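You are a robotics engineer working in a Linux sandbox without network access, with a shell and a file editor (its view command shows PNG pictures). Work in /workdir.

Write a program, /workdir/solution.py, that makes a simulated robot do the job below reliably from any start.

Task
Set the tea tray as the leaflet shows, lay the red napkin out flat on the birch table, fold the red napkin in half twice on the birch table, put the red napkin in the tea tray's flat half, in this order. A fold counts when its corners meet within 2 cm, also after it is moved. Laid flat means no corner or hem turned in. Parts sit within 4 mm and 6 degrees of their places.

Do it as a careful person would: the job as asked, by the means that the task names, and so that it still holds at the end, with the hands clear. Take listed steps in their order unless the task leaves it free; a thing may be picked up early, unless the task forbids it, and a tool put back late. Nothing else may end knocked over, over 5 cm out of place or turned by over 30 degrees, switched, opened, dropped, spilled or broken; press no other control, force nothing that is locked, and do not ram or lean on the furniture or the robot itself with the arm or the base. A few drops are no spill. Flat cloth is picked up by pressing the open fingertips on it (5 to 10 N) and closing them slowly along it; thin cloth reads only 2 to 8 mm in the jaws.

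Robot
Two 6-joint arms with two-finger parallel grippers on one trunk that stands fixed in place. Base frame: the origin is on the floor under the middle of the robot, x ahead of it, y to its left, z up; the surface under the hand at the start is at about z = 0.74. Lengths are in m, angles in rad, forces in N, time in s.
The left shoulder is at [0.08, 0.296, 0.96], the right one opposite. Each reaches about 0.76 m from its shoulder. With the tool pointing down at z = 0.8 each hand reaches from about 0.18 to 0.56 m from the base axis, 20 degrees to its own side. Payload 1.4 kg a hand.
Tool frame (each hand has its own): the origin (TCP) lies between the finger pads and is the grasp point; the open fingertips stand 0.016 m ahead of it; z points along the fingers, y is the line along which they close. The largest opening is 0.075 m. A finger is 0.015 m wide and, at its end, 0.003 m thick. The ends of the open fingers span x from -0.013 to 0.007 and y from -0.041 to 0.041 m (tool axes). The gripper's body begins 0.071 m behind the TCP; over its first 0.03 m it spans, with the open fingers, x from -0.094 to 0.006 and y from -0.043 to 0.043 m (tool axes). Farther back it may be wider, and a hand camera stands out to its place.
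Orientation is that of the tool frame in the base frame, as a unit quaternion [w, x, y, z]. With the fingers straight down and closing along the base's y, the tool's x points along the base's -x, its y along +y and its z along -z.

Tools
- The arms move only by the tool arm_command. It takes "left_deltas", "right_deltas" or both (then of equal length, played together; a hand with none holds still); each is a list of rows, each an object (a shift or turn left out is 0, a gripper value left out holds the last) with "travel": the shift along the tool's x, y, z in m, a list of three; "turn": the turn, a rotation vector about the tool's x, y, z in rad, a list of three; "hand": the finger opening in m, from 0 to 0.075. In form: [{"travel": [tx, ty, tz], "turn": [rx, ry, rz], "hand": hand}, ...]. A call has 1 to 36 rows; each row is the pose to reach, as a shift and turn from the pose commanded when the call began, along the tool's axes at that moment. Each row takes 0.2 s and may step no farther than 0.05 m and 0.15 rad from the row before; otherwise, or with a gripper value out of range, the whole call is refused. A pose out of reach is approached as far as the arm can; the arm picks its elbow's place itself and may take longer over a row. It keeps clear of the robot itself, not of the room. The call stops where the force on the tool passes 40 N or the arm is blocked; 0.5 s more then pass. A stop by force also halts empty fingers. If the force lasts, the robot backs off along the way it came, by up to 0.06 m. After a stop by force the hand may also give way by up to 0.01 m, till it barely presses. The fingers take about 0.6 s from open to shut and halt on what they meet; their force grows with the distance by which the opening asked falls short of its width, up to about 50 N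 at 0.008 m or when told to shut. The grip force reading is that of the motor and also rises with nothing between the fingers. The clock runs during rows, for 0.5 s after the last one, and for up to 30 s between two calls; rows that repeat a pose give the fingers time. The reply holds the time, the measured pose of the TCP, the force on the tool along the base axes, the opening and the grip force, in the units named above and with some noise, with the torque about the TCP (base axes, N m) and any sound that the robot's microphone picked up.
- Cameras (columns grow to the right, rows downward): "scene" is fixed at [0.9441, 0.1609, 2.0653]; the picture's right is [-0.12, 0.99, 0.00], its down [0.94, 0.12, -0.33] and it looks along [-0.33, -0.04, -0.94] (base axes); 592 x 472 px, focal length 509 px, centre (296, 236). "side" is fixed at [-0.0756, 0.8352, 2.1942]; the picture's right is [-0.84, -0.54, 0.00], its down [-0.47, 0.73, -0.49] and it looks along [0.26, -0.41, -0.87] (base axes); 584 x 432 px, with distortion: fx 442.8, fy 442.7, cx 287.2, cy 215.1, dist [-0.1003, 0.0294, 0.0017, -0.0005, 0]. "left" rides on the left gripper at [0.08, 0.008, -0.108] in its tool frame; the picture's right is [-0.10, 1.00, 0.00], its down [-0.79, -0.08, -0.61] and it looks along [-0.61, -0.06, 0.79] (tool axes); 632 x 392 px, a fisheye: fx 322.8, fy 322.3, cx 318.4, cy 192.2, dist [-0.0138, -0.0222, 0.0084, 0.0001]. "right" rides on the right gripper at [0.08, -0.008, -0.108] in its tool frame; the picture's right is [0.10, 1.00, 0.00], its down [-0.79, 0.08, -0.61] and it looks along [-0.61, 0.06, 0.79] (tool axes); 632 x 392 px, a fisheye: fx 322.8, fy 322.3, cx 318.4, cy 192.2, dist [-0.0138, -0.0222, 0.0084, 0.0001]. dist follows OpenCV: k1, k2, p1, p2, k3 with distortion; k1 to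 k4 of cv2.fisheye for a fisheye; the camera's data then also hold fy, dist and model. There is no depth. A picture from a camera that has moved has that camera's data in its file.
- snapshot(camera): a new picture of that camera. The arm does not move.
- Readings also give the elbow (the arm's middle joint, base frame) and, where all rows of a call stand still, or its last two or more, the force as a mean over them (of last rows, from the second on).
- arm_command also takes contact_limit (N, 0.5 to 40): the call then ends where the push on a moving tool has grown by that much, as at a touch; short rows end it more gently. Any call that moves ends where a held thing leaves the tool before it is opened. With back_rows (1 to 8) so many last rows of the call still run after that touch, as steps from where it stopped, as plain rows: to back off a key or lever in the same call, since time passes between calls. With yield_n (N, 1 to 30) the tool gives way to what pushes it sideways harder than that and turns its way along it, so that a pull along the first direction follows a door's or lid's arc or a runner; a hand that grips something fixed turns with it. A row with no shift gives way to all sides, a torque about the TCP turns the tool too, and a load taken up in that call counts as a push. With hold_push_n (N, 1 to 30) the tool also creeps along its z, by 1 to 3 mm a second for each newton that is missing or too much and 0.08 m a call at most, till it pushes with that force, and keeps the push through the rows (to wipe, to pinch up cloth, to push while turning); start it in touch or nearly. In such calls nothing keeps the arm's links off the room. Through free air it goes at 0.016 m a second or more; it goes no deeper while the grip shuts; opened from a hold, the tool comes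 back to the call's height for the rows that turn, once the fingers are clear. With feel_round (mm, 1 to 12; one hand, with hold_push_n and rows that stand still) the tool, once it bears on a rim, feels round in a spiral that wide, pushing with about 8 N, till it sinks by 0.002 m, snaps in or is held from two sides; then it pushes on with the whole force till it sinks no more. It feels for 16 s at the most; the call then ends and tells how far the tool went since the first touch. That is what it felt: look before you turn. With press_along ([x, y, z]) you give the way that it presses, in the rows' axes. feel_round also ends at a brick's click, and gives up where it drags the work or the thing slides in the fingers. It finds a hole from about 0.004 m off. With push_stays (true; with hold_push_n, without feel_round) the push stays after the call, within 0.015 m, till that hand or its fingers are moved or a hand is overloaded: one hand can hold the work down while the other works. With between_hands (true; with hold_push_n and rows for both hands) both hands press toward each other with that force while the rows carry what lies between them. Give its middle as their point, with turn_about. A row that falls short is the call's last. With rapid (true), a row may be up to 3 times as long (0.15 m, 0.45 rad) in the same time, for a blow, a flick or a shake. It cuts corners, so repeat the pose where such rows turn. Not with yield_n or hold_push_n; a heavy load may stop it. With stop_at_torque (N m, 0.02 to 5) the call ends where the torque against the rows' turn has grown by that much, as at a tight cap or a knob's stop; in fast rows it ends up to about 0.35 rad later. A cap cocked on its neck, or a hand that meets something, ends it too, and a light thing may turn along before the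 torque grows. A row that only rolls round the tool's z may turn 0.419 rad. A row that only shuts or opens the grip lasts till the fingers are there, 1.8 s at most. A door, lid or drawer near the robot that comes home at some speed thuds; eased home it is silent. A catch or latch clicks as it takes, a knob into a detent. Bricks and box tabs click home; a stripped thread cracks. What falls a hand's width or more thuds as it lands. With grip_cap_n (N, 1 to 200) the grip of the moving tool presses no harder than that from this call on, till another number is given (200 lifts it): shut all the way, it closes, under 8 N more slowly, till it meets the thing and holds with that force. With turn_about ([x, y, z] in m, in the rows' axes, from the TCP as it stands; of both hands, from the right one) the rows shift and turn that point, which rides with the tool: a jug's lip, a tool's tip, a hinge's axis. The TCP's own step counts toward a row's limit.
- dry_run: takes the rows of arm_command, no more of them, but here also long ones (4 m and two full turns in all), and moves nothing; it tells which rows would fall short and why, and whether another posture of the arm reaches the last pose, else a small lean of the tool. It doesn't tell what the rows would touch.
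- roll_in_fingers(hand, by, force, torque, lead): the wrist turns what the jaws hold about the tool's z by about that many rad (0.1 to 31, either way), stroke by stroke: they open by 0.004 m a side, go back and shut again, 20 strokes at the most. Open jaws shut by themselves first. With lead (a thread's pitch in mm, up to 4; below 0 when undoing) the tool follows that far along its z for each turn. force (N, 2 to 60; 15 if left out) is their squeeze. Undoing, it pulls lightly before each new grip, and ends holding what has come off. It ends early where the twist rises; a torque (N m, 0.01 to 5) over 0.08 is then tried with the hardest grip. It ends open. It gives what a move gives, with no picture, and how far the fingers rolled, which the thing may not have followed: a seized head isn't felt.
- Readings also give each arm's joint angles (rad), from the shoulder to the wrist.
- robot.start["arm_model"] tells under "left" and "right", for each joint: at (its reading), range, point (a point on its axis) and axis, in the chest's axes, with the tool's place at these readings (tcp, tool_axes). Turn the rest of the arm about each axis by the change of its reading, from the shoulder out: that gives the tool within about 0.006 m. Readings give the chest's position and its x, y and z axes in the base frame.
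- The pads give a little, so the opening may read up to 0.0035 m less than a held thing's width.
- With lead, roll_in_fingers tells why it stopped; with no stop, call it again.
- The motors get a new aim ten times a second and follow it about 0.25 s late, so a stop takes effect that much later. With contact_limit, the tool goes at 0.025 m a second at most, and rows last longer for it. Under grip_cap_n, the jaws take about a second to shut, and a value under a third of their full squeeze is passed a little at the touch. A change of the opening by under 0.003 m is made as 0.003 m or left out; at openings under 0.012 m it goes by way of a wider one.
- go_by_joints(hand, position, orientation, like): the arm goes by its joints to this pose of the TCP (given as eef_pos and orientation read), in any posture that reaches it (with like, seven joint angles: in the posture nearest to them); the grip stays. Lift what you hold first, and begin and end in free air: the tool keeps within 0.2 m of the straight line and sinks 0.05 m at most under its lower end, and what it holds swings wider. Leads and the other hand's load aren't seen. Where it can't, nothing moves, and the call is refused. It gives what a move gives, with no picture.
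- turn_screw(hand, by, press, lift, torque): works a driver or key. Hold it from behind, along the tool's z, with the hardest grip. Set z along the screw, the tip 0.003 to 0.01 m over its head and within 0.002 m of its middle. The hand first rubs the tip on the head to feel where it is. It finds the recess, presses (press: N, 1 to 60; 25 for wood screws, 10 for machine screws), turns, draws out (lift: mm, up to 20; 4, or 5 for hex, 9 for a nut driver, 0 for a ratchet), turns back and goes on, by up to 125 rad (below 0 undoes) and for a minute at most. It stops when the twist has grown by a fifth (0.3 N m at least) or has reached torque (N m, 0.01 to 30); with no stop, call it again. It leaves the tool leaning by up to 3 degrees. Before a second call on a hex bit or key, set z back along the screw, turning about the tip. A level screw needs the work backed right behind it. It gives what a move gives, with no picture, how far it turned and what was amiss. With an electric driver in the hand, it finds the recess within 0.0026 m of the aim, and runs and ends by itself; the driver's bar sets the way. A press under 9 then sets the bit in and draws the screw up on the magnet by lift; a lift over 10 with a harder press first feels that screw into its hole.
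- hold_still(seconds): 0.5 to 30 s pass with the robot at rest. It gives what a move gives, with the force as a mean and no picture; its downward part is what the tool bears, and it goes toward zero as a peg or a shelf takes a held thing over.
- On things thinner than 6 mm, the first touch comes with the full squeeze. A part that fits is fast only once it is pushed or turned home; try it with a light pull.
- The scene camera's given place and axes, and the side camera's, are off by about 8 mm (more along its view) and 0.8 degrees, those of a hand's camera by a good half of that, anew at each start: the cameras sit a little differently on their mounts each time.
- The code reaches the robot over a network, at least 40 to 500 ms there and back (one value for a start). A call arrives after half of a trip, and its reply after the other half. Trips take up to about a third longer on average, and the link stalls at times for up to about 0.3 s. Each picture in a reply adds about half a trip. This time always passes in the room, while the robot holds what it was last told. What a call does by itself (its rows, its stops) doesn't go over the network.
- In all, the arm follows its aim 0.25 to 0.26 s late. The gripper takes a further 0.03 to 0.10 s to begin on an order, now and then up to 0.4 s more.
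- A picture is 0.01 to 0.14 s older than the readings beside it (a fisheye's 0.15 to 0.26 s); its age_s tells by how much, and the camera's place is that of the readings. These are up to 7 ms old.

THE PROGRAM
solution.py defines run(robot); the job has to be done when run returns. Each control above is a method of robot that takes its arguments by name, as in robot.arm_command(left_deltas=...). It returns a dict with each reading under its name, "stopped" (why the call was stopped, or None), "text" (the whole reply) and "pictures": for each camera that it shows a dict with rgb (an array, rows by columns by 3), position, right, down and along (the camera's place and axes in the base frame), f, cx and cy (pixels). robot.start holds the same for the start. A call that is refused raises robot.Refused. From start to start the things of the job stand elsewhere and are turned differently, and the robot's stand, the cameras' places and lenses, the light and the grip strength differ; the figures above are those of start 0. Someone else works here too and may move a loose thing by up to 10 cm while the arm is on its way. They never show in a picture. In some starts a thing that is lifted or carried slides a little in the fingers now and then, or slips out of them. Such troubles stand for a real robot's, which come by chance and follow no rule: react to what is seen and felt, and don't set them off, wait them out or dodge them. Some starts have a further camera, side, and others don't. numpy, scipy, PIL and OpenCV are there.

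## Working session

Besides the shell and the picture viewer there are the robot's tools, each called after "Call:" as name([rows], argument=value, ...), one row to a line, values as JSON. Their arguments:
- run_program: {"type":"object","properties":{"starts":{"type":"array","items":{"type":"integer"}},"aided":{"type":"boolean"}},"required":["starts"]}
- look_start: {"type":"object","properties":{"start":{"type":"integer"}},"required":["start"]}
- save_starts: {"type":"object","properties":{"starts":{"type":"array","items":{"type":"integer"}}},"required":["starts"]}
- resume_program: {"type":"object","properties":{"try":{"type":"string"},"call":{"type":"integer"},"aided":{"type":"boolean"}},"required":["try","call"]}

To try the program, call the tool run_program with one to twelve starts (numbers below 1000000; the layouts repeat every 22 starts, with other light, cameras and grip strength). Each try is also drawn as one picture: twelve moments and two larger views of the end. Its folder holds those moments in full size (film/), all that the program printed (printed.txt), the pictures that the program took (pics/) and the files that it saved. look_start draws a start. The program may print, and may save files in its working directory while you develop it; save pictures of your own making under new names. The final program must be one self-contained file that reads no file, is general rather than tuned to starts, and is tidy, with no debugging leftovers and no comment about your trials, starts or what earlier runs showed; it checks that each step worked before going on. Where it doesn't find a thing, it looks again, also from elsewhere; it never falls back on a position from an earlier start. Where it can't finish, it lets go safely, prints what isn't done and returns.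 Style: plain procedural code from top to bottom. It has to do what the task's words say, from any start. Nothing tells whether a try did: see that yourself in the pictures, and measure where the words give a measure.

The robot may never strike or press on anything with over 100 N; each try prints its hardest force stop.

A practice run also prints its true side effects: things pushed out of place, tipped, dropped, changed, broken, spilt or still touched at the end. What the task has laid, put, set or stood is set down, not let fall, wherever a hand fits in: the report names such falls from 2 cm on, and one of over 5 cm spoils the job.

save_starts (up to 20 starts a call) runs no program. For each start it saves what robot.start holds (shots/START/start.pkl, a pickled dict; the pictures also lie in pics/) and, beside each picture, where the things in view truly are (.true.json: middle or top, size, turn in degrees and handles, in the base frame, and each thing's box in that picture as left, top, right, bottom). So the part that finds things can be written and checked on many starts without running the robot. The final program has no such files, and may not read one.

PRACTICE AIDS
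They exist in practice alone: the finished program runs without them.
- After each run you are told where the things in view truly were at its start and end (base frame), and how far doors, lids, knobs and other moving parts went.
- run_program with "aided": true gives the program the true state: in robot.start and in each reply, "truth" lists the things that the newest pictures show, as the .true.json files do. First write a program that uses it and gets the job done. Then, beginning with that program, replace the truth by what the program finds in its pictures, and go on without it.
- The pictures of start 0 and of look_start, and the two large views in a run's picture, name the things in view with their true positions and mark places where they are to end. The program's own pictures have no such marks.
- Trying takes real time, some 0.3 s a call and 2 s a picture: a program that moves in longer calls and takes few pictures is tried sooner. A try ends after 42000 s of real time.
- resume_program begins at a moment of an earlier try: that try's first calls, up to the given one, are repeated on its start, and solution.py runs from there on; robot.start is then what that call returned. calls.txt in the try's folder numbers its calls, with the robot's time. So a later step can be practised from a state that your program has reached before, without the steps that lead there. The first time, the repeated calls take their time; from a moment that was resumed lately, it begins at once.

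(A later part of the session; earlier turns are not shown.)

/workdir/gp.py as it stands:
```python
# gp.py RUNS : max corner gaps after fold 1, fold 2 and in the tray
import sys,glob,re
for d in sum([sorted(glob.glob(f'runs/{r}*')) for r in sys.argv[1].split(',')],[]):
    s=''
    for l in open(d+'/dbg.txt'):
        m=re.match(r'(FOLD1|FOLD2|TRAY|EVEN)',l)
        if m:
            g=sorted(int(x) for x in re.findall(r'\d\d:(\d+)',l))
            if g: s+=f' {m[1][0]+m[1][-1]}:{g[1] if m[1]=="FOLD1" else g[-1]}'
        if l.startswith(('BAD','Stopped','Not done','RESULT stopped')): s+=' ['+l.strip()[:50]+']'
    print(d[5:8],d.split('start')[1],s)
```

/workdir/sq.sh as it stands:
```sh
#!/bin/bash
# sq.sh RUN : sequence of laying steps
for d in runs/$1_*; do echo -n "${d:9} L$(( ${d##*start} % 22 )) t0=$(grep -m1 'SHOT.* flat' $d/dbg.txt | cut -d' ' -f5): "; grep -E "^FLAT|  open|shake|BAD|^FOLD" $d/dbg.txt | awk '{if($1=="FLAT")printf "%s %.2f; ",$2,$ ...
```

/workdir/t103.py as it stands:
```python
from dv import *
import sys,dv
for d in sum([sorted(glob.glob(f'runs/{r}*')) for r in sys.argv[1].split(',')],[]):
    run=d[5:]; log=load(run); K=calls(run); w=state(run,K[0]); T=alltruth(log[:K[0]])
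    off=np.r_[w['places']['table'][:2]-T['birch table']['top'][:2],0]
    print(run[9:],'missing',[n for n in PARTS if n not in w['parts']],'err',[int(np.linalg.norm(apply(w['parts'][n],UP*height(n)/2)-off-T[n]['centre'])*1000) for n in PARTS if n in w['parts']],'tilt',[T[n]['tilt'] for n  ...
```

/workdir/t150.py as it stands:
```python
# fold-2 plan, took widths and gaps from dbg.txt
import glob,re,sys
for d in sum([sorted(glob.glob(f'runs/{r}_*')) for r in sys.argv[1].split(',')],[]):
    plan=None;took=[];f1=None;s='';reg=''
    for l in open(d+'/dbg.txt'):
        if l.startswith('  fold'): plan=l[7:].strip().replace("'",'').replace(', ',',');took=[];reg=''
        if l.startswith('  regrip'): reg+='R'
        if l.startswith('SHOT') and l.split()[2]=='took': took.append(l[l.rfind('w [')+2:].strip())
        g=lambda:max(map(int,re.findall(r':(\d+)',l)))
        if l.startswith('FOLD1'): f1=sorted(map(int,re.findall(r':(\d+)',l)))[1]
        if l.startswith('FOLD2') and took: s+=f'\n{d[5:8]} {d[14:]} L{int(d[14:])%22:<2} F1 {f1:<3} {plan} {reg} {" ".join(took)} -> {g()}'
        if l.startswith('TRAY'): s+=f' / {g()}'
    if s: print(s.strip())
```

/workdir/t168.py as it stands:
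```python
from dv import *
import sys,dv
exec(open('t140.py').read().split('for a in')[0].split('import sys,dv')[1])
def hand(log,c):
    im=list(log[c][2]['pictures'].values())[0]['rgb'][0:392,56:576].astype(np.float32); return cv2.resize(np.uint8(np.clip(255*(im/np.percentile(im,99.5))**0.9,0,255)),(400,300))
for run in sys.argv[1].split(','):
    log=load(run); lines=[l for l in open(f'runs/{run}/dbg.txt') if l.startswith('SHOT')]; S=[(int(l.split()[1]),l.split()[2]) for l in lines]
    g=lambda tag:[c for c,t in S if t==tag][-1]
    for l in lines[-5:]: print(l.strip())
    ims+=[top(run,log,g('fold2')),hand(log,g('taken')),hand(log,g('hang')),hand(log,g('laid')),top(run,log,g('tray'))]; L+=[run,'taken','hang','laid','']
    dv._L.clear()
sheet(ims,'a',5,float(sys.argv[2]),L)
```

Call:
run_program(starts=[495,497,501,502,503,505,507,510,511,513,514,516], aided=true)

```text
start 495: the program ran to its end; ended at 1147 s after 779 calls; force stops 0; side effects: none; picture: runs/148_start495/film.png
truly, at the start (base frame, m): wooden tea tray middle [0.612, 0.294, 0.751], turned -97.0 degrees; tea cup middle [0.397, 0.529, 0.784], turned -122.0 degrees; mint tea tin middle [0.415, 0.234, 0.778], turned -90.0 degrees; sugar pot middle [0.365, 0.141, 0.768], turned -121.0 degrees; tea infuser middle [0.385, 0.414, 0.775], turned -2.0 degrees; cup lid middle [0.425, 0.322, 0.763], turned 83.0 degrees; sugar pot lid middle [0.361, 0.062, 0.753], turned 37.0 degrees; red napkin middle [0.515, -0.267, 0.757], its own corners [[0.525, -0.187, 0.763], [0.565, -0.271, 0.741], [0.558, -0.402, 0.741], [0.401, -0.204, 0.741]], 37% lying open; birch table top [0.73, 0.12, 0.74], turned -90.0 degrees; tea tray's flat half top [0.603, 0.218, 0.745], turned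 -97.0 degrees; drying board middle [0.415, 0.29, 0.744], turned -90.0 degrees
truly, at the end (base frame, m): wooden tea tray middle [0.612, 0.294, 0.751], turned -97.0 degrees; tea cup middle [0.573, 0.403, 0.781], turned -144.0 degrees; mint tea tin middle [0.683, 0.426, 0.775], turned -69.0 degrees; sugar pot middle [0.673, 0.348, 0.767], turned -52.0 degrees; tea infuser middle [0.572, 0.403, 0.8], turned -9.0 degrees; cup lid middle [0.571, 0.403, 0.835], turned 89.0 degrees; sugar pot lid middle [0.674, 0.348, 0.791], turned 30.0 degrees; red napkin middle [0.608, 0.231, 0.749], its own corners [[0.528, 0.159, 0.746], [0.538, 0.178, 0.755], [0.525, 0.17, 0.747], [0.524, 0.162, 0.746]], 26% lying open; birch table top [0.73, 0.12, 0.74], turned -90.0 degrees; tea tray's flat half top [0.603, 0.218, 0.745], turned -97.0 degrees; moisture meter middle [0.35, -0.667, 0.91], turned 90.0 degrees; copper watering jug middle [0.138, -0.731, 0.962], turned -70.0 degrees; soaking bowl middle [-0.07, -0.68, 0.928], turned 90.0 degrees; drying board middle [0.415, 0.29, 0.744], turned -90.0 degrees; seed jar lid middle [0.01, -0.85, 0.984], turned 90.0 degrees

start 497: the program ran to its end; ended at 1052 s after 694 calls; force stops 0; side effects: none; picture: runs/148_start497/film.png
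truly, at the start (base frame, m): wooden tea tray middle [0.569, 0.284, 0.751], turned -89.0 degrees; tea cup middle [0.348, 0.529, 0.784], turned -12.0 degrees; mint tea tin middle [0.327, 0.224, 0.778], turned -50.0 degrees; sugar pot middle [0.365, 0.154, 0.77], turned -90.0 degrees; tea infuser middle [0.397, 0.416, 0.775], turned -113.0 degrees; cup lid middle [0.375, 0.31, 0.763], turned 5.0 degrees; sugar pot lid middle [0.365, 0.077, 0.757], turned -90.0 degrees; red napkin middle [0.477, -0.283, 0.757], its own corners [[0.556, -0.195, 0.752], [0.523, -0.302, 0.741], [0.476, -0.438, 0.761], [0.38, -0.205, 0.741]], 37% lying open; birch table top [0.68, 0.12, 0.74], turned -90.0 degrees; tea tray's flat half top [0.569, 0.208, 0.745], turned -89.0 degrees; drying board middle [0.365, 0.29, 0.744], turned -90.0 degrees
truly, at the end (base frame, m): wooden tea tray middle [0.569, 0.284, 0.751], turned -89.0 degrees; tea cup middle [0.514, 0.387, 0.781], turned -41.0 degrees; mint tea tin middle [0.619, 0.425, 0.775], turned 8.0 degrees; sugar pot middle [0.619, 0.347, 0.767], turned -60.0 degrees; tea infuser middle [0.514, 0.386, 0.8], turned -117.0 degrees; cup lid middle [0.513, 0.386, 0.835], turned 13.0 degrees; sugar pot lid middle [0.618, 0.348, 0.791], turned -54.0 degrees; red napkin middle [0.573, 0.223, 0.753], its own corners [[0.506, 0.138, 0.746], [0.524, 0.145, 0.755], [0.503, 0.144, 0.748], [0.501, 0.149, 0.747]], 24% lying open; birch table top [0.68, 0.12, 0.74], turned -90.0 degrees; tea tray's flat half top [0.569, 0.208, 0.745], turned -89.0 degrees; moisture meter middle [0.3, -0.667, 0.91], turned 90.0 degrees; copper watering jug middle [0.088, -0.731, 0.962], turned -70.0 degrees; drying board middle [0.365, 0.29, 0.744], turned -90.0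 degrees; seedling tray middle [0.57, -0.71, 0.934], turned 90.0 degrees

start 501: the program ran to its end; ended at 1227 s after 852 calls; force stops 0; side effects: none; picture: runs/148_start501/film.png
truly, at the start (base frame, m): wooden tea tray middle [0.512, 0.348, 0.751], turned -92.0 degrees; tea cup middle [0.369, 0.578, 0.781], turned 4.0 degrees; mint tea tin middle [0.348, 0.274, 0.778], turned 120.0 degrees; sugar pot middle [0.283, 0.195, 0.77], turned -26.0 degrees; tea infuser middle [0.308, 0.497, 0.775], turned -91.0 degrees; cup lid middle [0.315, 0.37, 0.763], turned -90.0 degrees; sugar pot lid middle [0.266, 0.117, 0.754], turned 129.0 degrees; red napkin middle [0.385, -0.263, 0.759], its own corners [[0.43, -0.159, 0.754], [0.407, -0.272, 0.741], [0.399, -0.417, 0.764], [0.332, -0.197, 0.741]], 30% lying open; birch table top [0.63, 0.17, 0.74], turned -90.0 degrees; tea tray's flat half top [0.509, 0.271, 0.745], turned -92.0 degrees; drying board middle [0.315, 0.34, 0.744], turned -90.0 degrees; tea tray leaflet middle [0.751, 0.255, 0.873], turned -90.0 degrees
truly, at the end (base frame, m): wooden tea tray middle [0.512, 0.348, 0.751], turned -92.0 degrees; tea cup middle [0.461, 0.453, 0.781], turned -18.0 degrees; mint tea tin middle [0.567, 0.486, 0.775], turned 145.0 degrees; sugar pot middle [0.564, 0.409, 0.767], turned 54.0 degrees; tea infuser middle [0.461, 0.452, 0.8], turned -110.0 degrees; cup lid middle [0.46, 0.452, 0.835], turned -84.0 degrees; sugar pot lid middle [0.564, 0.409, 0.791], turned 90.0 degrees; red napkin middle [0.523, 0.276, 0.75], its own corners [[0.448, 0.202, 0.746], [0.45, 0.219, 0.752], [0.439, 0.216, 0.747], [0.441, 0.209, 0.746]], 26% lying open; birch table top [0.63, 0.17, 0.74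], turned -90.0 degrees; tea tray's flat half top [0.51, 0.271, 0.745], turned -92.0 degrees; moisture meter middle [0.25, -0.617, 0.91], turned 90.0 degrees; copper watering jug middle [0.038, -0.681, 0.962], turned -70.0 degrees; drying board middle [0.315, 0.34, 0.744], turned -90.0 degrees; seedling tray middle [0.52, -0.66, 0.934], turned 90.0 degrees; soaking bowl middle [-0.17, -0.63, 0.928], turned 90.0 degrees

start 502: the program ran to its end; ended at 1321 s after 943 calls; force stops 0; side effects: none; picture: runs/148_start502/film.png
truly, at the start (base frame, m): wooden tea tray middle [0.51, 0.28, 0.751], turned -90.0 degrees; tea cup middle [0.28, 0.523, 0.784], turned -36.0 degrees; mint tea tin middle [0.287, 0.224, 0.778], turned 73.0 degrees; sugar pot middle [0.367, 0.229, 0.767], turned -149.0 degrees; tea infuser middle [0.277, 0.395, 0.775], turned -7.0 degrees; cup lid middle [0.315, 0.32, 0.763], turned -90.0 degrees; sugar pot lid middle [0.279, 0.072, 0.757], turned -150.0 degrees; red napkin middle [0.372, -0.266, 0.76], its own corners [[0.409, -0.164, 0.755], [0.388, -0.269, 0.741], [0.401, -0.412, 0.77], [0.314, -0.208, 0.741]], 30% lying open; birch table top [0.63, 0.12, 0.74], turned -90.0 degrees; tea tray's flat half top [0.51, 0.204, 0.745], turned -90.0 degrees; drying board middle [0.315, 0.29, 0.744], turned -90.0 degrees; tea tray leaflet middle [0.74, 0.143, 0.873], turned -92.0 degrees
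truly, at the end (base frame, m): wooden tea tray middle [0.51, 0.28, 0.751], turned -90.0 degrees; tea cup middle [0.457, 0.383, 0.781], turned -86.0 degrees; mint tea tin middle [0.562, 0.42, 0.775], turned 141.0 degrees; tea infuser middle [0.457, 0.383, 0.8], turned -65.0 degrees; cup lid middle [0.456, 0.383, 0.835], turned -83.0 degrees; sugar pot lid middle [0.561, 0.341, 0.791], turned -69.0 degrees; red napkin middle [0.343, -0.167, 0.742], its own corners [[0.468, -0.004, 0.741], [0.488, -0.31, 0.741], [0.257, -0.333, 0.741], [0.214, -0.031, 0.74]], 78% lying open; birch table top [0.63, 0.12, 0.74], turned -90.0 degrees; tea tray's flat half top [0.51, 0.203, 0.745], turned -90.0 degrees; moisture meter middle [0.25, -0.667, 0.91], turned 90.0 degrees; drying board middle [0.315, 0.29, 0.744], turned -90.0 degrees; copper watering jug middle [0.038, -0.731, 0.962], turned -70.0 degrees; seedling tray middle [0.52, -0.71, 0.934], turned 90.0 degrees; soaking bowl middle [-0.17, -0.68, 0.928], turned 90.0 degrees

start 503: the program ran to its end; ended at 1150 s after 790 calls; force stops 0; side effects: none; picture: runs/148_start503/film.png
truly, at the start (base frame, m): wooden tea tray middle [0.569, 0.386, 0.751], turned -89.0 degrees; tea cup middle [0.392, 0.622, 0.784], turned 116.0 degrees; mint tea tin middle [0.386, 0.323, 0.778], turned -13.0 degrees; sugar pot middle [0.308, 0.314, 0.766], turned -29.0 degrees; tea infuser middle [0.347, 0.53, 0.775], turned -67.0 degrees; cup lid middle [0.317, 0.448, 0.761], turned -91.0 degrees; sugar pot lid middle [0.403, 0.227, 0.757], turned -162.0 degrees; red napkin middle [0.453, -0.17, 0.757], its own corners [[0.474, -0.061, 0.75], [0.472, -0.166, 0.74], [0.53, -0.309, 0.767], [0.334, -0.137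, 0.741]], 35% lying open; birch table top [0.68, 0.22, 0.74], turned -90.0 degrees; tea tray's flat half top [0.571, 0.309, 0.745], turned -89.0 degrees; drying board middle [0.365, 0.39, 0.744], turned -90.0 degrees
truly, at the end (base frame, m): wooden tea tray middle [0.569, 0.386, 0.751], turned -89.0 degrees; tea cup middle [0.515, 0.488, 0.781], turned 95.0 degrees; mint tea tin middle [0.621, 0.526, 0.775], turned 6.0 degrees; sugar pot middle [0.622, 0.449, 0.767], turned 57.0 degrees; tea infuser middle [0.514, 0.488, 0.8], turned -84.0 degrees; cup lid middle [0.514, 0.488, 0.835], turned -144.0 degrees; sugar pot lid middle [0.621, 0.45, 0.791], turned -138.0 degrees; red napkin middle [0.584, 0.304, 0.748], its own corners [[0.522, 0.216, 0.746], [0.53, 0.225, 0.751], [0.519, 0.221, 0.747], [0.52, 0.218, 0.746]], 26% lying open; birch table top [0.68, 0.22, 0.74], turned -90.0 degrees; tea tray's flat half top [0.571, 0.31, 0.745], turned -89.0 degrees; moisture meter middle [0.3, -0.567, 0.91], turned 90.0 degrees; copper watering jug middle [0.088, -0.631, 0.962], turned -70.0 degrees; drying board middle [0.367, 0.39, 0.744], turned -90.0 degrees; seedling tray middle [0.57, -0.61, 0.934], turned 90.0 degrees; soaking bowl middle [-0.12, -0.58, 0.928], turned 90.0 degrees; seed jar lid middle [-0.04, -0.75, 0.984], turned 90.0 degrees

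start 505: the program ran to its end; ended at 1187 s after 810 calls; force stops 0; side effects: none; picture: runs/148_start505/film.png
truly, at the start (base frame, m): wooden tea tray middle [0.569, 0.346, 0.751], turned -89.0 degrees; tea cup middle [0.331, 0.563, 0.784], turned 162.0 degrees; mint tea tin middle [0.391, 0.368, 0.778], turned 86.0 degrees; sugar pot middle [0.419, 0.198, 0.767], turned 100.0 degrees; tea infuser middle [0.339, 0.469, 0.775], turned 103.0 degrees; cup lid middle [0.311, 0.385, 0.76], turned -81.0 degrees; sugar pot lid middle [0.34, 0.218, 0.757], turned 116.0 degrees; red napkin middle [0.498, -0.238, 0.756], its own corners [[0.586, -0.15, 0.751], [0.523, -0.231, 0.741], [0.501, -0.391, 0.741], [0.418, -0.155, 0.741]], 36% lying open; birch table top [0.68, 0.17, 0.74], turned -90.0 degrees; tea tray's flat half top [0.57, 0.27, 0.745], turned -89.0 degrees; drying board middle [0.365, 0.34, 0.744], turned -90.0 degrees
truly, at the end (base frame, m): wooden tea tray middle [0.569, 0.346, 0.751], turned -89.0 degrees; tea cup middle [0.515, 0.449, 0.781], turned 136.0 degrees; mint tea tin middle [0.62, 0.487, 0.775], turned 93.0 degrees; sugar pot middle [0.619, 0.409, 0.767], turned 127.0 degrees; tea infuser middle [0.515, 0.449, 0.8], turned 91.0 degrees; cup lid middle [0.515, 0.449, 0.835], turned -126.0 degrees; sugar pot lid middle [0.619, 0.409, 0.791], turned 157.0 degrees; red napkin middle [0.569, 0.259, 0.747], its own corners [[0.5, 0.183, 0.751], [0.499, 0.185, 0.75], [0.5, 0.177, 0.746], [0.502, 0.176, 0.746]], 26% lying open; birch table top [0.68, 0.17, 0.74], turned -90.0 degrees; tea tray's flat half top [0.57, 0.27, 0.745], turned -89.0 degrees; moisture meter middle [0.3, -0.617, 0.91], turned 90.0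 degrees; copper watering jug middle [0.088, -0.681, 0.962], turned -70.0 degrees; drying board middle [0.365, 0.34, 0.744], turned -90.0 degrees; seedling tray middle [0.57, -0.66, 0.934], turned 90.0 degrees; soaking bowl middle [-0.12, -0.63, 0.928], turned 90.0 degrees; seed jar lid middle [-0.04, -0.8, 0.984], turned 90.0 degrees

start 507: the program ran to its end; ended at 1501 s after 877 calls; force stops 0; side effects: none; picture: runs/148_start507/film.png
truly, at the start (base frame, m): wooden tea tray middle [0.597, 0.328, 0.751], turned -90.0 degrees; tea cup middle [0.407, 0.533, 0.784], turned 14.0 degrees; mint tea tin middle [0.441, 0.246, 0.778], turned -9.0 degrees; sugar pot middle [0.429, 0.168, 0.77], turned 73.0 degrees; tea infuser middle [0.415, 0.41, 0.775], turned -90.0 degrees; cup lid middle [0.415, 0.32, 0.763], turned -90.0 degrees; sugar pot lid middle [0.392, 0.089, 0.757], turned -18.0 degrees; red napkin middle [0.475, -0.276, 0.756], its own corners [[0.496, -0.175, 0.761], [0.502, -0.27, 0.741], [0.552, -0.415, 0.761], [0.412, -0.248, 0.741]], 36% lying open; birch table top [0.73, 0.12, 0.74], turned -90.0 degrees; tea tray's flat half top [0.598, 0.251, 0.745], turned -90.0 degrees; drying board middle [0.415, 0.29, 0.744], turned -90.0 degrees
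truly, at the end (base frame, m): wooden tea tray middle [0.598, 0.328, 0.751], turned -90.0 degrees; tea cup middle [0.544, 0.433, 0.781], turned -5.0 degrees; mint tea tin middle [0.651, 0.468, 0.775], turned 15.0 degrees; sugar pot middle [0.648, 0.391, 0.767], turned 101.0 degrees; tea infuser middle [0.544, 0.432, 0.8], turned -91.0 degrees; cup lid middle [0.545, 0.432, 0.835], turned -77.0 degrees; sugar pot lid middle [0.647, 0.391, 0.791], turned 17.0 degrees; red napkin middle [0.623, 0.27, 0.749], its own corners [[0.55, 0.195, 0.746], [0.551, 0.202, 0.751], [0.544, 0.2, 0.747], [0.544, 0.197, 0.746]], 24% lying open; birch table top [0.73, 0.12, 0.74], turned -90.0 degrees; tea tray's flat half top [0.598, 0.251, 0.745], turned -90.0 degrees; moisture meter middle [0.35, -0.667, 0.91], turned 90.0 degrees; copper watering jug middle [0.138, -0.731, 0.962], turned -70.0 degrees; drying board middle [0.415, 0.29, 0.744], turned -90.0 degrees; soaking bowl middle [-0.07, -0.68, 0.928], turned 90.0 degrees; seed jar middle [0.01, -0.85, 0.944], turned 90.0 degrees

start 510: the program ran to its end; ended at 1333 s after 766 calls; force stops 0; side effects: none; picture: runs/148_start510/film.png
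truly, at the start (base frame, m): wooden tea tray middle [0.618, 0.302, 0.751], turned -90.0 degrees; tea cup middle [0.437, 0.5, 0.784], turned 177.0 degrees; mint tea tin middle [0.363, 0.216, 0.776], turned -172.0 degrees; sugar pot middle [0.448, 0.142, 0.77], turned 151.0 degrees; tea infuser middle [0.427, 0.395, 0.775], turned 178.0 degrees; cup lid middle [0.415, 0.32, 0.763], turned -90.0 degrees; sugar pot lid middle [0.39, 0.051, 0.757], turned -122.0 degrees; red napkin middle [0.541, -0.257, 0.759], its own corners [[0.582, -0.157, 0.756], [0.591, -0.281, 0.741], [0.547, -0.412, 0.741], [0.438, -0.172, 0.741]], 37% lying open; birch table top [0.73, 0.12, 0.74], turned -90.0 degrees; tea tray's flat half top [0.618, 0.226, 0.745], turned -90.0 degrees; drying board middle [0.415, 0.29, 0.744], turned -90.0 degrees
truly, at the end (base frame, m): wooden tea tray middle [0.619, 0.303, 0.751], turned -90.0 degrees; tea cup middle [0.566, 0.407, 0.781], turned 160.0 degrees; mint tea tin middle [0.672, 0.443, 0.775], turned -115.0 degrees; sugar pot middle [0.671, 0.362, 0.767], turned -180.0 degrees; tea infuser middle [0.566, 0.407, 0.8], turned 175.0 degrees; cup lid middle [0.567, 0.407, 0.835], turned -82.0 degrees; sugar pot lid middle [0.671, 0.362, 0.791], turned -168.0 degrees; red napkin middle [0.496, -0.167, 0.741], its own corners [[0.63, 0.008, 0.742], [0.666, -0.3, 0.749], [0.361, -0.337, 0.741], [0.319, -0.037, 0.739]], 100% lying open; birch table top [0.73, 0.12, 0.74], turned -90.0 degrees; tea tray's flat half top [0.619, 0.226, 0.745], turned -90.0 degrees; moisture meter middle [0.35, -0.667, 0.91], turned 90.0 degrees; copper watering jug middle [0.138, -0.731, 0.962], turned -70.0 degrees; drying board middle [0.415, 0.29, 0.744], turned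 -90.0 degrees; soaking bowl middle [-0.07, -0.68, 0.928], turned 90.0 degrees; seed jar lid middle [0.01, -0.85, 0.984], turned 90.0 degrees

start 511: the program ran to its end; ended at 1709 s after 1049 calls; force stops 0; side effects: none; picture: runs/148_start511/film.png
truly, at the start (base frame, m): wooden tea tray middle [0.61, 0.28, 0.751], turned -90.0 degrees; tea cup middle [0.445, 0.522, 0.784], turned 81.0 degrees; mint tea tin middle [0.431, 0.219, 0.778], turned 89.0 degrees; sugar pot middle [0.395, 0.136, 0.77], turned -2.0 degrees; tea infuser middle [0.454, 0.409, 0.775], turned -5.0 degrees; cup lid middle [0.415, 0.32, 0.763], turned -90.0 degrees; sugar pot lid middle [0.399, 0.028, 0.753], turned -24.0 degrees; red napkin middle [0.483, -0.246, 0.756], its own corners [[0.554, -0.147, 0.747], [0.507, -0.269, 0.74], [0.499, -0.416, 0.741], [0.391, -0.176, 0.741]], 38% lying open; birch table top [0.73, 0.12, 0.74], turned -90.0 degrees; tea tray's flat half top [0.61, 0.204, 0.745], turned -90.0 degrees; drying board middle [0.415, 0.29, 0.744], turned -90.0 degrees
truly, at the end (base frame, m): wooden tea tray middle [0.611, 0.28, 0.751], turned -90.0 degrees; tea cup middle [0.558, 0.383, 0.781], turned 57.0 degrees; mint tea tin middle [0.665, 0.42, 0.775], turned 113.0 degrees; sugar pot middle [0.665, 0.34, 0.767], turned 31.0 degrees; tea infuser middle [0.558, 0.383, 0.8], turned -10.0 degrees; cup lid middle [0.557, 0.383, 0.835], turned -84.0 degrees; sugar pot lid middle [0.666, 0.34, 0.791], turned -7.0 degrees; red napkin middle [0.483, -0.246, 0.756], its own corners [[0.554, -0.147, 0.747], [0.507, -0.269, 0.74], [0.499, -0.416, 0.741], [0.391, -0.176, 0.741]], 38% lying open; birch table top [0.73, 0.12, 0.74], turned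 -90.0 degrees; tea tray's flat half top [0.611, 0.204, 0.745], turned -90.0 degrees; moisture meter middle [0.35, -0.667, 0.91], turned 90.0 degrees; copper watering jug middle [0.138, -0.731, 0.962], turned -70.0 degrees; drying board middle [0.415, 0.29, 0.744], turned -90.0 degrees; soaking bowl middle [-0.07, -0.68, 0.928], turned 90.0 degrees; seed jar lid middle [0.01, -0.85, 0.984], turned 90.0 degrees

start 513: the program ran to its end; ended at 1311 s after 791 calls; force stops 0; side effects: none; picture: runs/148_start513/film.png
truly, at the start (base frame, m): wooden tea tray middle [0.664, 0.275, 0.751], turned -96.0 degrees; tea cup middle [0.444, 0.467, 0.784], turned -176.0 degrees; mint tea tin middle [0.41, 0.175, 0.775], turned -36.0 degrees; sugar pot middle [0.465, 0.104, 0.77], turned -90.0 degrees; tea infuser middle [0.406, 0.366, 0.771], turned 122.0 degrees; cup lid middle [0.468, 0.256, 0.763], turned -102.0 degrees; sugar pot lid middle [0.448, -0.021, 0.754], turned 94.0 degrees; red napkin middle [0.521, -0.326, 0.76], its own corners [[0.564, -0.221, 0.749], [0.545, -0.319, 0.741], [0.541, -0.467, 0.778], [0.465, -0.267, 0.741]], 32% lying open; birch table top [0.78, 0.07, 0.74], turned -90.0 degrees; tea tray's flat half top [0.656, 0.199, 0.745], turned -96.0 degrees; drying board middle [0.465, 0.24, 0.744], turned -90.0 degrees
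truly, at the end (base frame, m): wooden tea tray middle [0.665, 0.275, 0.751], turned -96.0 degrees; tea cup middle [0.624, 0.384, 0.781], turned 172.0 degrees; mint tea tin middle [0.733, 0.409, 0.775], turned 41.0 degrees; sugar pot middle [0.724, 0.33, 0.767], turned -61.0 degrees; tea infuser middle [0.624, 0.383, 0.8], turned 119.0 degrees; cup lid middle [0.624, 0.383, 0.835], turned -87.0 degrees; sugar pot lid middle [0.725, 0.33, 0.791], turned -176.0 degrees; red napkin middle [0.425, -0.288, 0.752], its own corners [[0.494, -0.152, 0.743], [0.463, -0.422, 0.743], [0.513, -0.361, 0.741], [0.474, -0.181, 0.744]], 26% lying open; birch table top [0.78, 0.07, 0.74], turned -90.0 degrees; tea tray's flat half top [0.657, 0.199, 0.745], turned -96.0 degrees; moisture meter middle [0.4, -0.717, 0.91], turned 90.0 degrees; copper watering jug middle [0.188, -0.781, 0.962], turned -70.0 degrees; soaking bowl middle [-0.02, -0.73, 0.928], turned 90.0 degrees; drying board middle [0.465, 0.24, 0.744], turned -90.0 degrees

start 514: the program ran to its end; ended at 1336 s after 903 calls; force stops 0; side effects: none; picture: runs/148_start514/film.png
truly, at the start (base frame, m): wooden tea tray middle [0.56, 0.23, 0.751], turned -90.0 degrees; tea cup middle [0.343, 0.505, 0.781], turned -78.0 degrees; mint tea tin middle [0.381, 0.192, 0.778], turned 75.0 degrees; sugar pot middle [0.308, 0.122, 0.766], turned 0.0 degrees; tea infuser middle [0.395, 0.366, 0.775], turned -42.0 degrees; cup lid middle [0.365, 0.27, 0.763], turned -90.0 degrees; sugar pot lid middle [0.365, 0.027, 0.757], turned -90.0 degrees; red napkin middle [0.475, -0.334, 0.758], its own corners [[0.541, -0.241, 0.759], [0.506, -0.34, 0.74], [0.488, -0.467, 0.741], [0.382, -0.24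, 0.741]], 34% lying open; birch table top [0.68, 0.07, 0.74], turned -90.0 degrees; tea tray's flat half top [0.56, 0.154, 0.745], turned -90.0 degrees; drying board middle [0.365, 0.24, 0.744], turned -90.0 degrees
truly, at the end (base frame, m): wooden tea tray middle [0.56, 0.23, 0.751], turned -90.0 degrees; tea cup middle [0.507, 0.334, 0.781], turned -109.0 degrees; mint tea tin middle [0.612, 0.369, 0.775], turned 100.0 degrees; sugar pot middle [0.611, 0.29, 0.767], turned 63.0 degrees; cup lid middle [0.506, 0.334, 0.835], turned -80.0 degrees; sugar pot lid middle [0.611, 0.29, 0.791], turned -49.0 degrees; red napkin middle [0.329, -0.205, 0.754], its own corners [[0.312, -0.28, 0.741], [0.277, -0.352, 0.757], [0.421, -0.148, 0.741], [0.31, -0.032, 0.741]], 31% lying open; birch table top [0.68, 0.07, 0.74], turned -90.0 degrees; tea tray's flat half top [0.56, 0.153, 0.745], turned -90.0 degrees; moisture meter middle [0.3, -0.717, 0.91], turned 90.0 degrees; copper watering jug middle [0.088, -0.781, 0.962], turned -70.0 degrees; drying board middle [0.365, 0.24, 0.744], turned -90.0 degrees; soaking bowl middle [-0.12, -0.73, 0.928], turned 90.0 degrees

start 516: the program ran to its end; ended at 1549 s after 893 calls; force stops 0; side effects: none; picture: runs/148_start516/film.png
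truly, at the start (base frame, m): wooden tea tray middle [0.51, 0.38, 0.751], turned -90.0 degrees; tea cup middle [0.261, 0.623, 0.781], turned 161.0 degrees; mint tea tin middle [0.265, 0.33, 0.776], turned 120.0 degrees; sugar pot middle [0.368, 0.233, 0.767], turned -83.0 degrees; tea infuser middle [0.371, 0.626, 0.772], turned -72.0 degrees; cup lid middle [0.267, 0.42, 0.761], turned 122.0 degrees; sugar pot lid middle [0.294, 0.174, 0.757], turned -114.0 degrees; red napkin middle [0.37, -0.21, 0.757], its own corners [[0.397, -0.118, 0.757], [0.402, -0.218, 0.741], [0.412, -0.363, 0.741], [0.249, -0.178, 0.741]], 37% lying open; birch table top [0.63, 0.22, 0.74], turned -90.0 degrees; tea tray's flat half top [0.51, 0.304, 0.745], turned -90.0 degrees; drying board middle [0.315, 0.39, 0.744], turned -90.0 degrees
truly, at the end (base frame, m): wooden tea tray middle [0.51, 0.38, 0.751], turned -90.0 degrees; tea cup middle [0.459, 0.486, 0.781], turned 42.0 degrees; mint tea tin middle [0.563, 0.521, 0.775], turned 137.0 degrees; sugar pot middle [0.563, 0.443, 0.767], turned -55.0 degrees; tea infuser middle [0.459, 0.485, 0.8], turned -95.0 degrees; cup lid middle [0.458, 0.484, 0.835], turned 100.0 degrees; sugar pot lid middle [0.563, 0.444, 0.791], turned -42.0 degrees; red napkin middle [0.527, 0.298, 0.748], its own corners [[0.463, 0.218, 0.746], [0.455, 0.225, 0.75], [0.453, 0.225, 0.746], [0.456, 0.222, 0.746]], 25% lying open; birch table top [0.63, 0.22, 0.74], turned -90.0 degrees; tea tray's flat half top [0.51, 0.304, 0.745], turned -90.0 degrees; moisture meter middle [0.25, -0.567, 0.91], turned 90.0 degrees; copper watering jug middle [0.038, -0.631, 0.962], turned -70.0 degrees; drying board middle [0.315, 0.39, 0.744], turned -90.0 degrees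; seedling tray middle [0.52, -0.61, 0.934], turned 90.0 degrees; soaking bowl middle [-0.17, -0.58, 0.928], turned 90.0 degrees; seed jar lid middle [-0.09, -0.75, 0.984], turned 90.0 degrees
```

```bash
cd /workdir; python3 gp.py 148 | cut -c1-200; python3 t150.py 148; python3 t136.py 148; python3 t103.py 148 | cut -c1-220 | tail -40
```

```text
148 495  F1:13 F2:9 TY:23
148 497  F1:11 F2:13 TY:24
148 501  F1:4 F2:10 TY:18
148 502  [Stopped: the napkin could not be laid flat. Not do]
148 503  F1:5 F2:8 TY:13
148 505  F1:5 F2:9 TY:10
148 507  F1:9 F2:8 TY:9
148 510  [Stopped: the napkin could not be laid flat. Not do]
148 511  [Stopped: the napkin could not be laid flat. Not do]
148 513  F1:36 [BAD first fold] [Stopped: the napkin could not be laid flat. Not do]
148 514  F1:8 F2:160 [BAD second fold] [Stopped: the napkin could not be laid flat. Not do]
148 516  F1:5 F2:9 TY:12
148 495 L11 F1 13  0.47 {l: [(-57,40),(-90,41)],r: [(-237,40),(90,24)]}  [22, 32] -> 9 / 23
148 497 L13 F1 11  0.34 {l: [(-56,44),(-90,45)],r: [(-236,35),(90,20)]}  [19, 26] -> 13 / 24
148 501 L17 F1 4   0.24 {l: [(-57,44),(-90,45)],r: [(-57,35),(-90,20)]}  [21, 25] -> 10 / 18
148 503 L19 F1 5   0.48 {l: [(-60,40),(-90,41)],r: [(-240,40),(90,24)]}  [24, 28] -> 8 / 13
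148 505 L21 F1 5   0.48 {l: [(-58,40),(-90,41)],r: [(-238,40),(90,24)]}  [27, 32] -> 9 / 10
148 507 L1  F1 9   0.19 {l: [(-49,48),(-90,49)],r: [(-229,30),(90,16)]}  [20, 28] -> 8 / 9
148 514 L8  F1 8   0.16 {l: [(-42,48),(-90,49)],r: [(-42,30),(-90,16)]}  [22, 90] [22, 83] [22, 90] [22, 67] -> 160
148 516 L10 F1 5   0.11 {l: [(-59,35),(-90,36)],r: [(-239,40),(90,24)]}  [22, 25] -> 9 / 12
148 495 3021 F1 far  -8   6 near  -4  12 | fo   0  -5 , -5  -3 , -1   1 g10 | tr   3  -4 ,-16 -14 , -8  -1 g23
148 497 3021 F1 far  -4   3 near  -2   8 | fo   8  -9 ,  6  -8 ,  6   1 g13 | tr  11  -5 ,  4 -23 ,  5  -2 g25
148 501 3021 F1 far   1  -2 near   2   3 | fo   1  -8 ,  2  -2 ,  1   2 g10 | tr   7  -7 ,-10  -9 , -7   2 g18
148 503 3021 F1 far   2   3 near  -2   5 | fo   2  -5 , -1   1 ,  2   2 g8 | tr   2  -2 , -7 -10 , -3   1 g13
148 505 2310 F1 far  -4   3 near   2   2 | fo  -4  -0 , -6   5 , -8   4 g9 | tr   1  -2 , -6  -0 , -8   1 g10
148 507 3021 F1 far  -7   3 near  -4   8 | fo  -0  -7 , -2  -6 ,  2   1 g9 | tr   2  -6 , -5  -7 , -3   0 g10
148 513 3021 F1 far -21  24 near  -8  23
148 514 3021 F1 far  -4   1 near   4   6 | fo 138 -29 ,148 -40 , 55  19 g160
148 516 3021 F1 far  -3   1 near   3   4 | fo  -1  -7 , -1   1 , -0   2 g9 | tr   4  -7 , -3   1 , -3   3 g12
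mean  -3   2  -1   6   1  -6  -1  -2   0   2   4  -5  -6  -9  -4   1
std    4   2   3   3   3   3   4   4   4   1   3   2   6   8   4   2
495 missing [] err [8, 9, 10, 11, 9, 8] tilt [0, 25, 17, 0, 0, 0] asides 1 tries 7
497 missing [] err [1, 1, 2, 3, 1, 1] tilt [0, 0, 0, 0, 0, 0] asides 0 tries 6
501 missing [] err [2, 1, 2, 2, 2, 2] tilt [0, 0, 21, 16, 0, 0] asides 1 tries 7
502 missing [] err [1, 1, 2, 2, 2, 2] tilt [0, 20, 0, 0, 0, 0] asides 2 tries 8
503 missing [] err [4, 4, 3, 9, 7, 6] tilt [0, 15, 0, 0, 0, 21] asides 0 tries 6
505 missing [] err [4, 1, 3, 7, 6, 5] tilt [0, 18, 0, 0, 0, 16] asides 0 tries 6
507 missing [] err [1, 2, 2, 2, 1, 2] tilt [0, 0, 0, 0, 0, 0] asides 0 tries 6
510 missing [] err [2, 2, 2, 1, 0, 1] tilt [17, 0, 0, 0, 0, 0] asides 1 tries 8
511 missing [] err [2, 2, 3, 4, 2, 2] tilt [0, 0, 18, 0, 0, 0] asides 3 tries 11
513 missing [] err [4, 3, 4, 2, 3, 3] tilt [15, 0, 19, 0, 14, 0] asides 0 tries 6
514 missing [] err [3, 4, 3, 6, 5, 4] tilt [0, 15, 0, 16, 0, 0] asides 0 tries 6
516 missing [] err [1, 1, 1, 3, 2, 1] tilt [20, 19, 0, 16, 15, 22] asides 3 tries 9
```

```bash
cd /workdir && python3 t176.py 2>&1 | cut -c1-200 | tail -45; head -12 t176.py; grep -n "CORNER_INSET =" src_bak25/h_fold.py
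```

```text
0.0029 114 291 11 8 -3 0.0 {l: [(45, 30), (45, 42)]} -0.6,1.5,-2.4, 0.2
0.0029 116 331 5 7 2 0.08 {l: [(29, 20), (30, 40)]} -1.4,1.3,-0., 0.5
0.0029 146 482 12 11 -1 0.28 {l: [(43, 10), (43, 41)]} 0.1,0.1,-3.3, 0.1
0.003 123 347 8 7 -1 0.31 {l: [(46, 10), (44, 37)]} -1.6,1.,-0.4, 0.4
0.003 123 350 12 10 -2 0.18 {l: [(39, 10), (43, 42)]} -1.,1.5,-2.8, 0.4
0.003 141 399 19 18 -1 0.33 {l: [(-135, 10), (-121, 30)]} -0.8,0.1,-0.7, -0.2
0.003 141 401 8 14 6 -0.01 {l: [(80, 20), (61, 31)]} -2.7,1.4,-8.8, 0.8
0.003 145 462 16 15 -1 0.31 {l: [(47, 10), (49, 37)]} -1.2,1.4,1., 0.7
0.0031 112 245 17 21 4 0.8 {l: [(-152, 10), (-121, 30)]} 0.6,0.,0.9, -0.1
0.0031 114 289 14 14 0 0.33 {l: [(-138, 0), (-121, 30)]} 0.2,1.4,-0.9, -0.3
0.0031 115 314 11 11 0 0.01 {l: [(68, 20), (61, 31)]} -1.1,-0.5,-2.7, -0.4
0.0031 144 447 27 23 -4 -0.56 {l: [(78, 30), (55, 46)]} -0.3,0.1,-4.7, 0.2
0.0031 145 464 10 8 -2 0.33 {l: [(47, 10), (47, 36)]} -1.,1.,-0.4, 0.3
0.0031 145 471 15 14 -1 0.33 {l: [(47, 10), (45, 36)]} -1.5,1.4,-0.4, 0.4
0.0032 112 242 21 17 -4 0.73 {l: [(35, 10), (48, 42)]} -0.9,1.,0.1, 0.3
0.0032 112 244 23 14 -9 0.77 {l: [(40, 10), (47, 42)]} -1.3,0.7,-1.6, 0.4
0.0032 113 251 21 17 -4 0.36 {l: [(40, 10), (45, 33)]} -1.7,2.3,-0.4, 0.6
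0.0032 114 300 18 12 -6 0.29 {l: [(38, 10), (46, 42)]} -0.8,0.9,-2., 0.3
0.0032 146 490 23 21 -2 -0.06 {l: [(36, 30), (28, 42)]} -2.2,1.7,-3.3, 0.6
0.0032 148 507 8 9 1 0.03 {l: [(76, 20), (61, 26)]} -3.1,0.5,-5.2, 0.8
0.0034 112 246 53 56 3 0.58 {l: [(-147, 10), (-119, 31)]} 2.7,-0.4,0.8, 0.3
0.0034 113 247 10 10 0 0.22 {l: [(-137, 10), (-118, 31)]} -1.,0.7,-0.7, -0.4
0.0034 113 262 14 9 -5 0.31 {l: [(-139, 10), (-122, 30)]} -0.7,2.,1.6, -0.2
0.0034 123 351 11 7 -4 0.17 {l: [(42, 10), (46, 37)]} -0.5,1.,-0.8, 0.2
0.0034 141 400 7 13 6 -0.07 {l: [(16, 30), (15, 48)]} 2.,-0.7,-3.6, -0.3
0.0034 141 406 11 8 -3 0.31 {l: [(46, 10), (45, 37)]} -1.8,1.1,0.7, 0.5
0.0034 142 412 12 8 -4 0.29 {l: [(45, 10), (43, 42)]} -0.3,0.1,-0.8, 0.2
0.0034 142 429 15 15 0 -0.29 {l: [(18, 30), (7, 40)]} 1.3,-2.,-0.8, -0.5
0.0035 112 252 27 19 -8 0.77 {l: [(30, 10), (45, 42)]} -0.3,-0.3,-0.5, -0.1
0.0036 112 258 13 5 -8 0.64 {l: [(43, 10), (60, 35)]} -1.6,0.1,-0.1, 0.1
0.0036 113 260 15 19 4 0.33 {l: [(-141, 10), (-120, 30)]} -1.8,1.5,2., -0.8
0.0036 123 345 17 13 -4 0.17 {l: [(44, 10), (46, 37)]} -0.7,0.6,0.7, 0.4
0.0036 141 398 24 21 -3 0.33 {l: [(48, 10), (47, 36)]} -1.5,0.9,0.9, 0.5
0.0036 144 460 22 17 -5 0.28 {l: [(47, 10), (43, 41)]} -2.7,2.3,-1.7, 0.8
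0.0038 112 250 10 17 7 0.78 {l: [(-137, 0), (-120, 21)]} -0.4,-0.,-1.4, -0.3
0.0038 112 254 13 7 -6 0.77 {l: [(37, 10), (43, 42)]} 0.7,-0.3,-1.8, -0.2
0.0038 148 497 13 24 11 -0.51 {l: [(26, 30), (29, 42)]} 0.5,0.2,-1.4, 0.1
0.0039 113 259 7 5 -2 0.29 {l: [(39, 10), (43, 42)]} -2.3,1.5,1., 0.5
0.0039 113 277 13 19 6 0.33 {l: [(-142, 10), (-119, 16)]} 0.8,0.4,-0.2, 0.1
0.0039 114 287 10 20 10 0.08 {l: [(29, 20), (31, 40)]} 2.,-1.9,-1.8, -0.3
0.0039 116 333 10 12 2 0.33 {l: [(-132, 10), (-121, 30)]} -0.8,0.9,0.3, -0.4
0.0039 123 341 13 12 -1 -0.41 {l: [(17, 30), (7, 40)]} 1.1,-1.9,0., -0.6
0.0042 113 257 16 9 -7 0.29 {l: [(37, 10), (46, 42)]} 0.2,1.,-0., 0.0
0.0043 148 501 10 18 8 0.31 {l: [(51, 10), (43, 37)]} -0.1,0.3,0.4, 0.2
0.0046 114 298 7 9 2 0.33 {l: [(-144, 10), (-122, 30)]} -1.6,1.6,-2.5, -0.7
import glob,re,sys
R=[]
for d in sorted(glob.glob('runs/11[2-6]*')+glob.glob('runs/123*')+glob.glob('runs/1[4-9]*')):
    try: L=list(open(d+'/dbg.txt'))
    except: continue
    g=lambda l:max(map(int,re.findall(r':(\d+)',l)))
    f2=None;p=None;plan=None
    for l in L:
        if l.startswith('FOLD2'): f2=g(l)
        if l.startswith('  to tray'): plan=l[10:].strip().replace("'",'');p=None
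        if l.startswith('  press') and plan: pr=re.findall(r'\[(.*?)\]',l)[0].replace(' ','')+l[l.rfind(','):-3]
        if l.startswith('  pinch') and plan: p=float(re.findall(r"\((0\.\d+)",l)[0])
292:CORNER_INSET = 0.014                       # the folded napkin is taken this far from its closed corner
```

```bash
cd /workdir && ./sq.sh 148 | cut -c1-400; for s in 495 497 501 502 503 505 507 510 511 513 514 516; do echo $s $(grep -m1 "SHOT.* flat " runs/148_start$s/dbg.txt | cut -d' ' -f2-5); done
```

```text
start495 L11 t0=715:  .34; spread .61; comb .62; lay .69; dip .99; draw .98; FOLD1; FOLD2; 
start497 L13 t0=626:  .35; spread .71; comb .86; lay .75; dip .99; FOLD1; FOLD2; 
start501 L17 t0=639:  .27; spread .50; comb .76; draw .79; lay .68; dip 1.00; draw .95; push .82; dip 1.00; draw .98; push .84; dip 1.00; FOLD1; FOLD2; 
start502 L18 t0=1087:  .28; spread .42; comb .56; draw .82; draw .82; draw .84; lay .77; 
start503 L19 t0=583:  .33; spread .42; comb .56; lay .69; dip .83; dip .85; push .97; dip .94; push .85; dip 1.01; draw 1.00; FOLD1; FOLD2; 
start505 L21 t0=660:  .34; spread .73; comb .91; turn .82; comb .96; push .87; dip 1.01; draw .99; FOLD1; FOLD2; 
start507 L1 t0=759:  .34; spread .41; comb .59; draw .77; miss .77; comb .76; lay .65; dip .89; push .86; dip .90; push .84; dip .95; draw .99; FOLD1; FOLD2; 
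start510 L4 t0=1137:  .34; spread .67; comb .81; lay .69; dip .99; 
start511 L5 t0=1705:  .35; 
start513 L7 t0=719:  .29; spread .51; comb .72; draw .74; lay .57; dip .87; draw .99;  .91; push .78; dip .99; FOLD1; BAD first; shake .71;  .23; spread .26; comb .24; 
start514 L8 t0=535:  .31; spread .67; comb .67; lay .68; dip .99; FOLD1; FOLD2; BAD second; shake 1.0;  .29; spread .42; comb .64; draw .71; miss .71; comb .78; draw .83; lay .40; draw .39; spread .41; comb .52; draw .53; lay .30; 
start516 L10 t0=1039:  .34; spread .59; comb .78; draw .88; lay .83; dip .99; FOLD1; FOLD2; 
495 528 flat t 715
497 449 flat t 626
501 499 flat t 639
502 814 flat t 1087
503 457 flat t 583
505 518 flat t 660
507 499 flat t 759
510 672 flat t 1137
511 1047 flat t 1705
513 488 flat t 719
514 422 flat t 535
516 636 flat t 1039
```

```bash
cd /workdir && python3 t168.py 148_start495,148_start497,148_start501,148_start503 0.6; grep -h "to tray" runs/148_*/dbg.txt
```

```text
SHOT 737 fold2 t 1073 open 0.25 top 20 sides [10, 9, 2, 5] diag [6, 10] z [1, 9, 2, 1] w [749, 749]
SHOT 769 taken t 1128 open 0.25 top 32 sides [13, 12, 3, 4] diag [6, 14] z [1, 9, 2, 1] w [22, 749]
SHOT 771 hang t 1132 open 0.21 top 106 sides [22, 17, 6, 4] diag [8, 22] z [9, 19, 10, 9] w [22, 749]
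SHOT 773 laid t 1137 open 0.26 top 40 sides [24, 18, 8, 5] diag [11, 24] z [6, 15, 7, 6] w [22, 749]
SHOT 779 tray t 1146 open 0.26 top 42 sides [23, 17, 8, 5] diag [11, 23] z [6, 15, 7, 6] w [749, 749]
SHOT 648 fold2 t 979 open 0.26 top 21 sides [9, 12, 6, 12] diag [10, 13] z [1, 10, 2, 1] w [749, 749]
SHOT 683 taken t 1031 open 0.22 top 32 sides [14, 19, 5, 12] diag [9, 20] z [1, 10, 2, 1] w [38, 749]
SHOT 685 hang t 1036 open 0.18 top 98 sides [20, 16, 5, 15] diag [14, 18] z [1, 19, 12, 11] w [38, 749]
SHOT 687 laid t 1041 open 0.21 top 39 sides [25, 26, 5, 12] diag [7, 28] z [6, 15, 7, 7] w [38, 749]
SHOT 694 tray t 1052 open 0.24 top 37 sides [21, 22, 5, 12] diag [7, 25] z [6, 15, 8, 7] w [749, 749]
SHOT 805 fold2 t 1157 open 0.26 top 19 sides [7, 5, 2, 8] diag [10, 5] z [1, 5, 2, 1] w [750, 750]
SHOT 841 taken t 1207 open 0.22 top 40 sides [8, 5, 2, 9] diag [11, 5] z [1, 5, 2, 1] w [43, 750]
SHOT 843 hang t 1213 open 0.16 top 98 sides [15, 4, 6, 11] diag [16, 6] z [5, 16, 15, 12] w [22, 750]
SHOT 845 laid t 1217 open 0.2 top 50 sides [19, 14, 8, 11] diag [18, 17] z [6, 11, 7, 6] w [22, 750]
SHOT 852 tray t 1227 open 0.26 top 35 sides [18, 12, 7, 10] diag [17, 15] z [6, 12, 7, 6] w [750, 750]
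SHOT 744 fold2 t 1088 open 0.26 top 15 sides [8, 5, 3, 5] diag [7, 5] z [1, 6, 2, 1] w [745, 749]
SHOT 779 taken t 1132 open 0.25 top 22 sides [9, 9, 3, 6] diag [9, 8] z [1, 6, 2, 1] w [18, 749]
SHOT 781 hang t 1136 open 0.21 top 89 sides [9, 8, 3, 5] diag [8, 8] z [1, 6, 2, 1] w [18, 749]
SHOT 783 laid t 1141 open 0.25 top 34 sides [13, 12, 2, 4] diag [6, 13] z [6, 11, 7, 6] w [18, 749]
SHOT 790 tray t 1150 open 0.26 top 30 sides [13, 12, 3, 3] diag [6, 13] z [6, 11, 7, 6] w [749, 749]
  to tray 0.0 {'l': [(16, 30), (7, 40)]}
  to tray -0.51 {'l': [(26, 30), (29, 42)]}
  to tray 0.31 {'l': [(51, 10), (43, 37)]}
  to tray 0.2 {'l': [(50, 10), (62, 32)]}
  to tray 0.17 {'l': [(54, 10), (45, 37)]}
  to tray 0.03 {'l': [(76, 20), (61, 26)]}
  to tray 0.31 {'l': [(54, 10), (45, 37)]}
```

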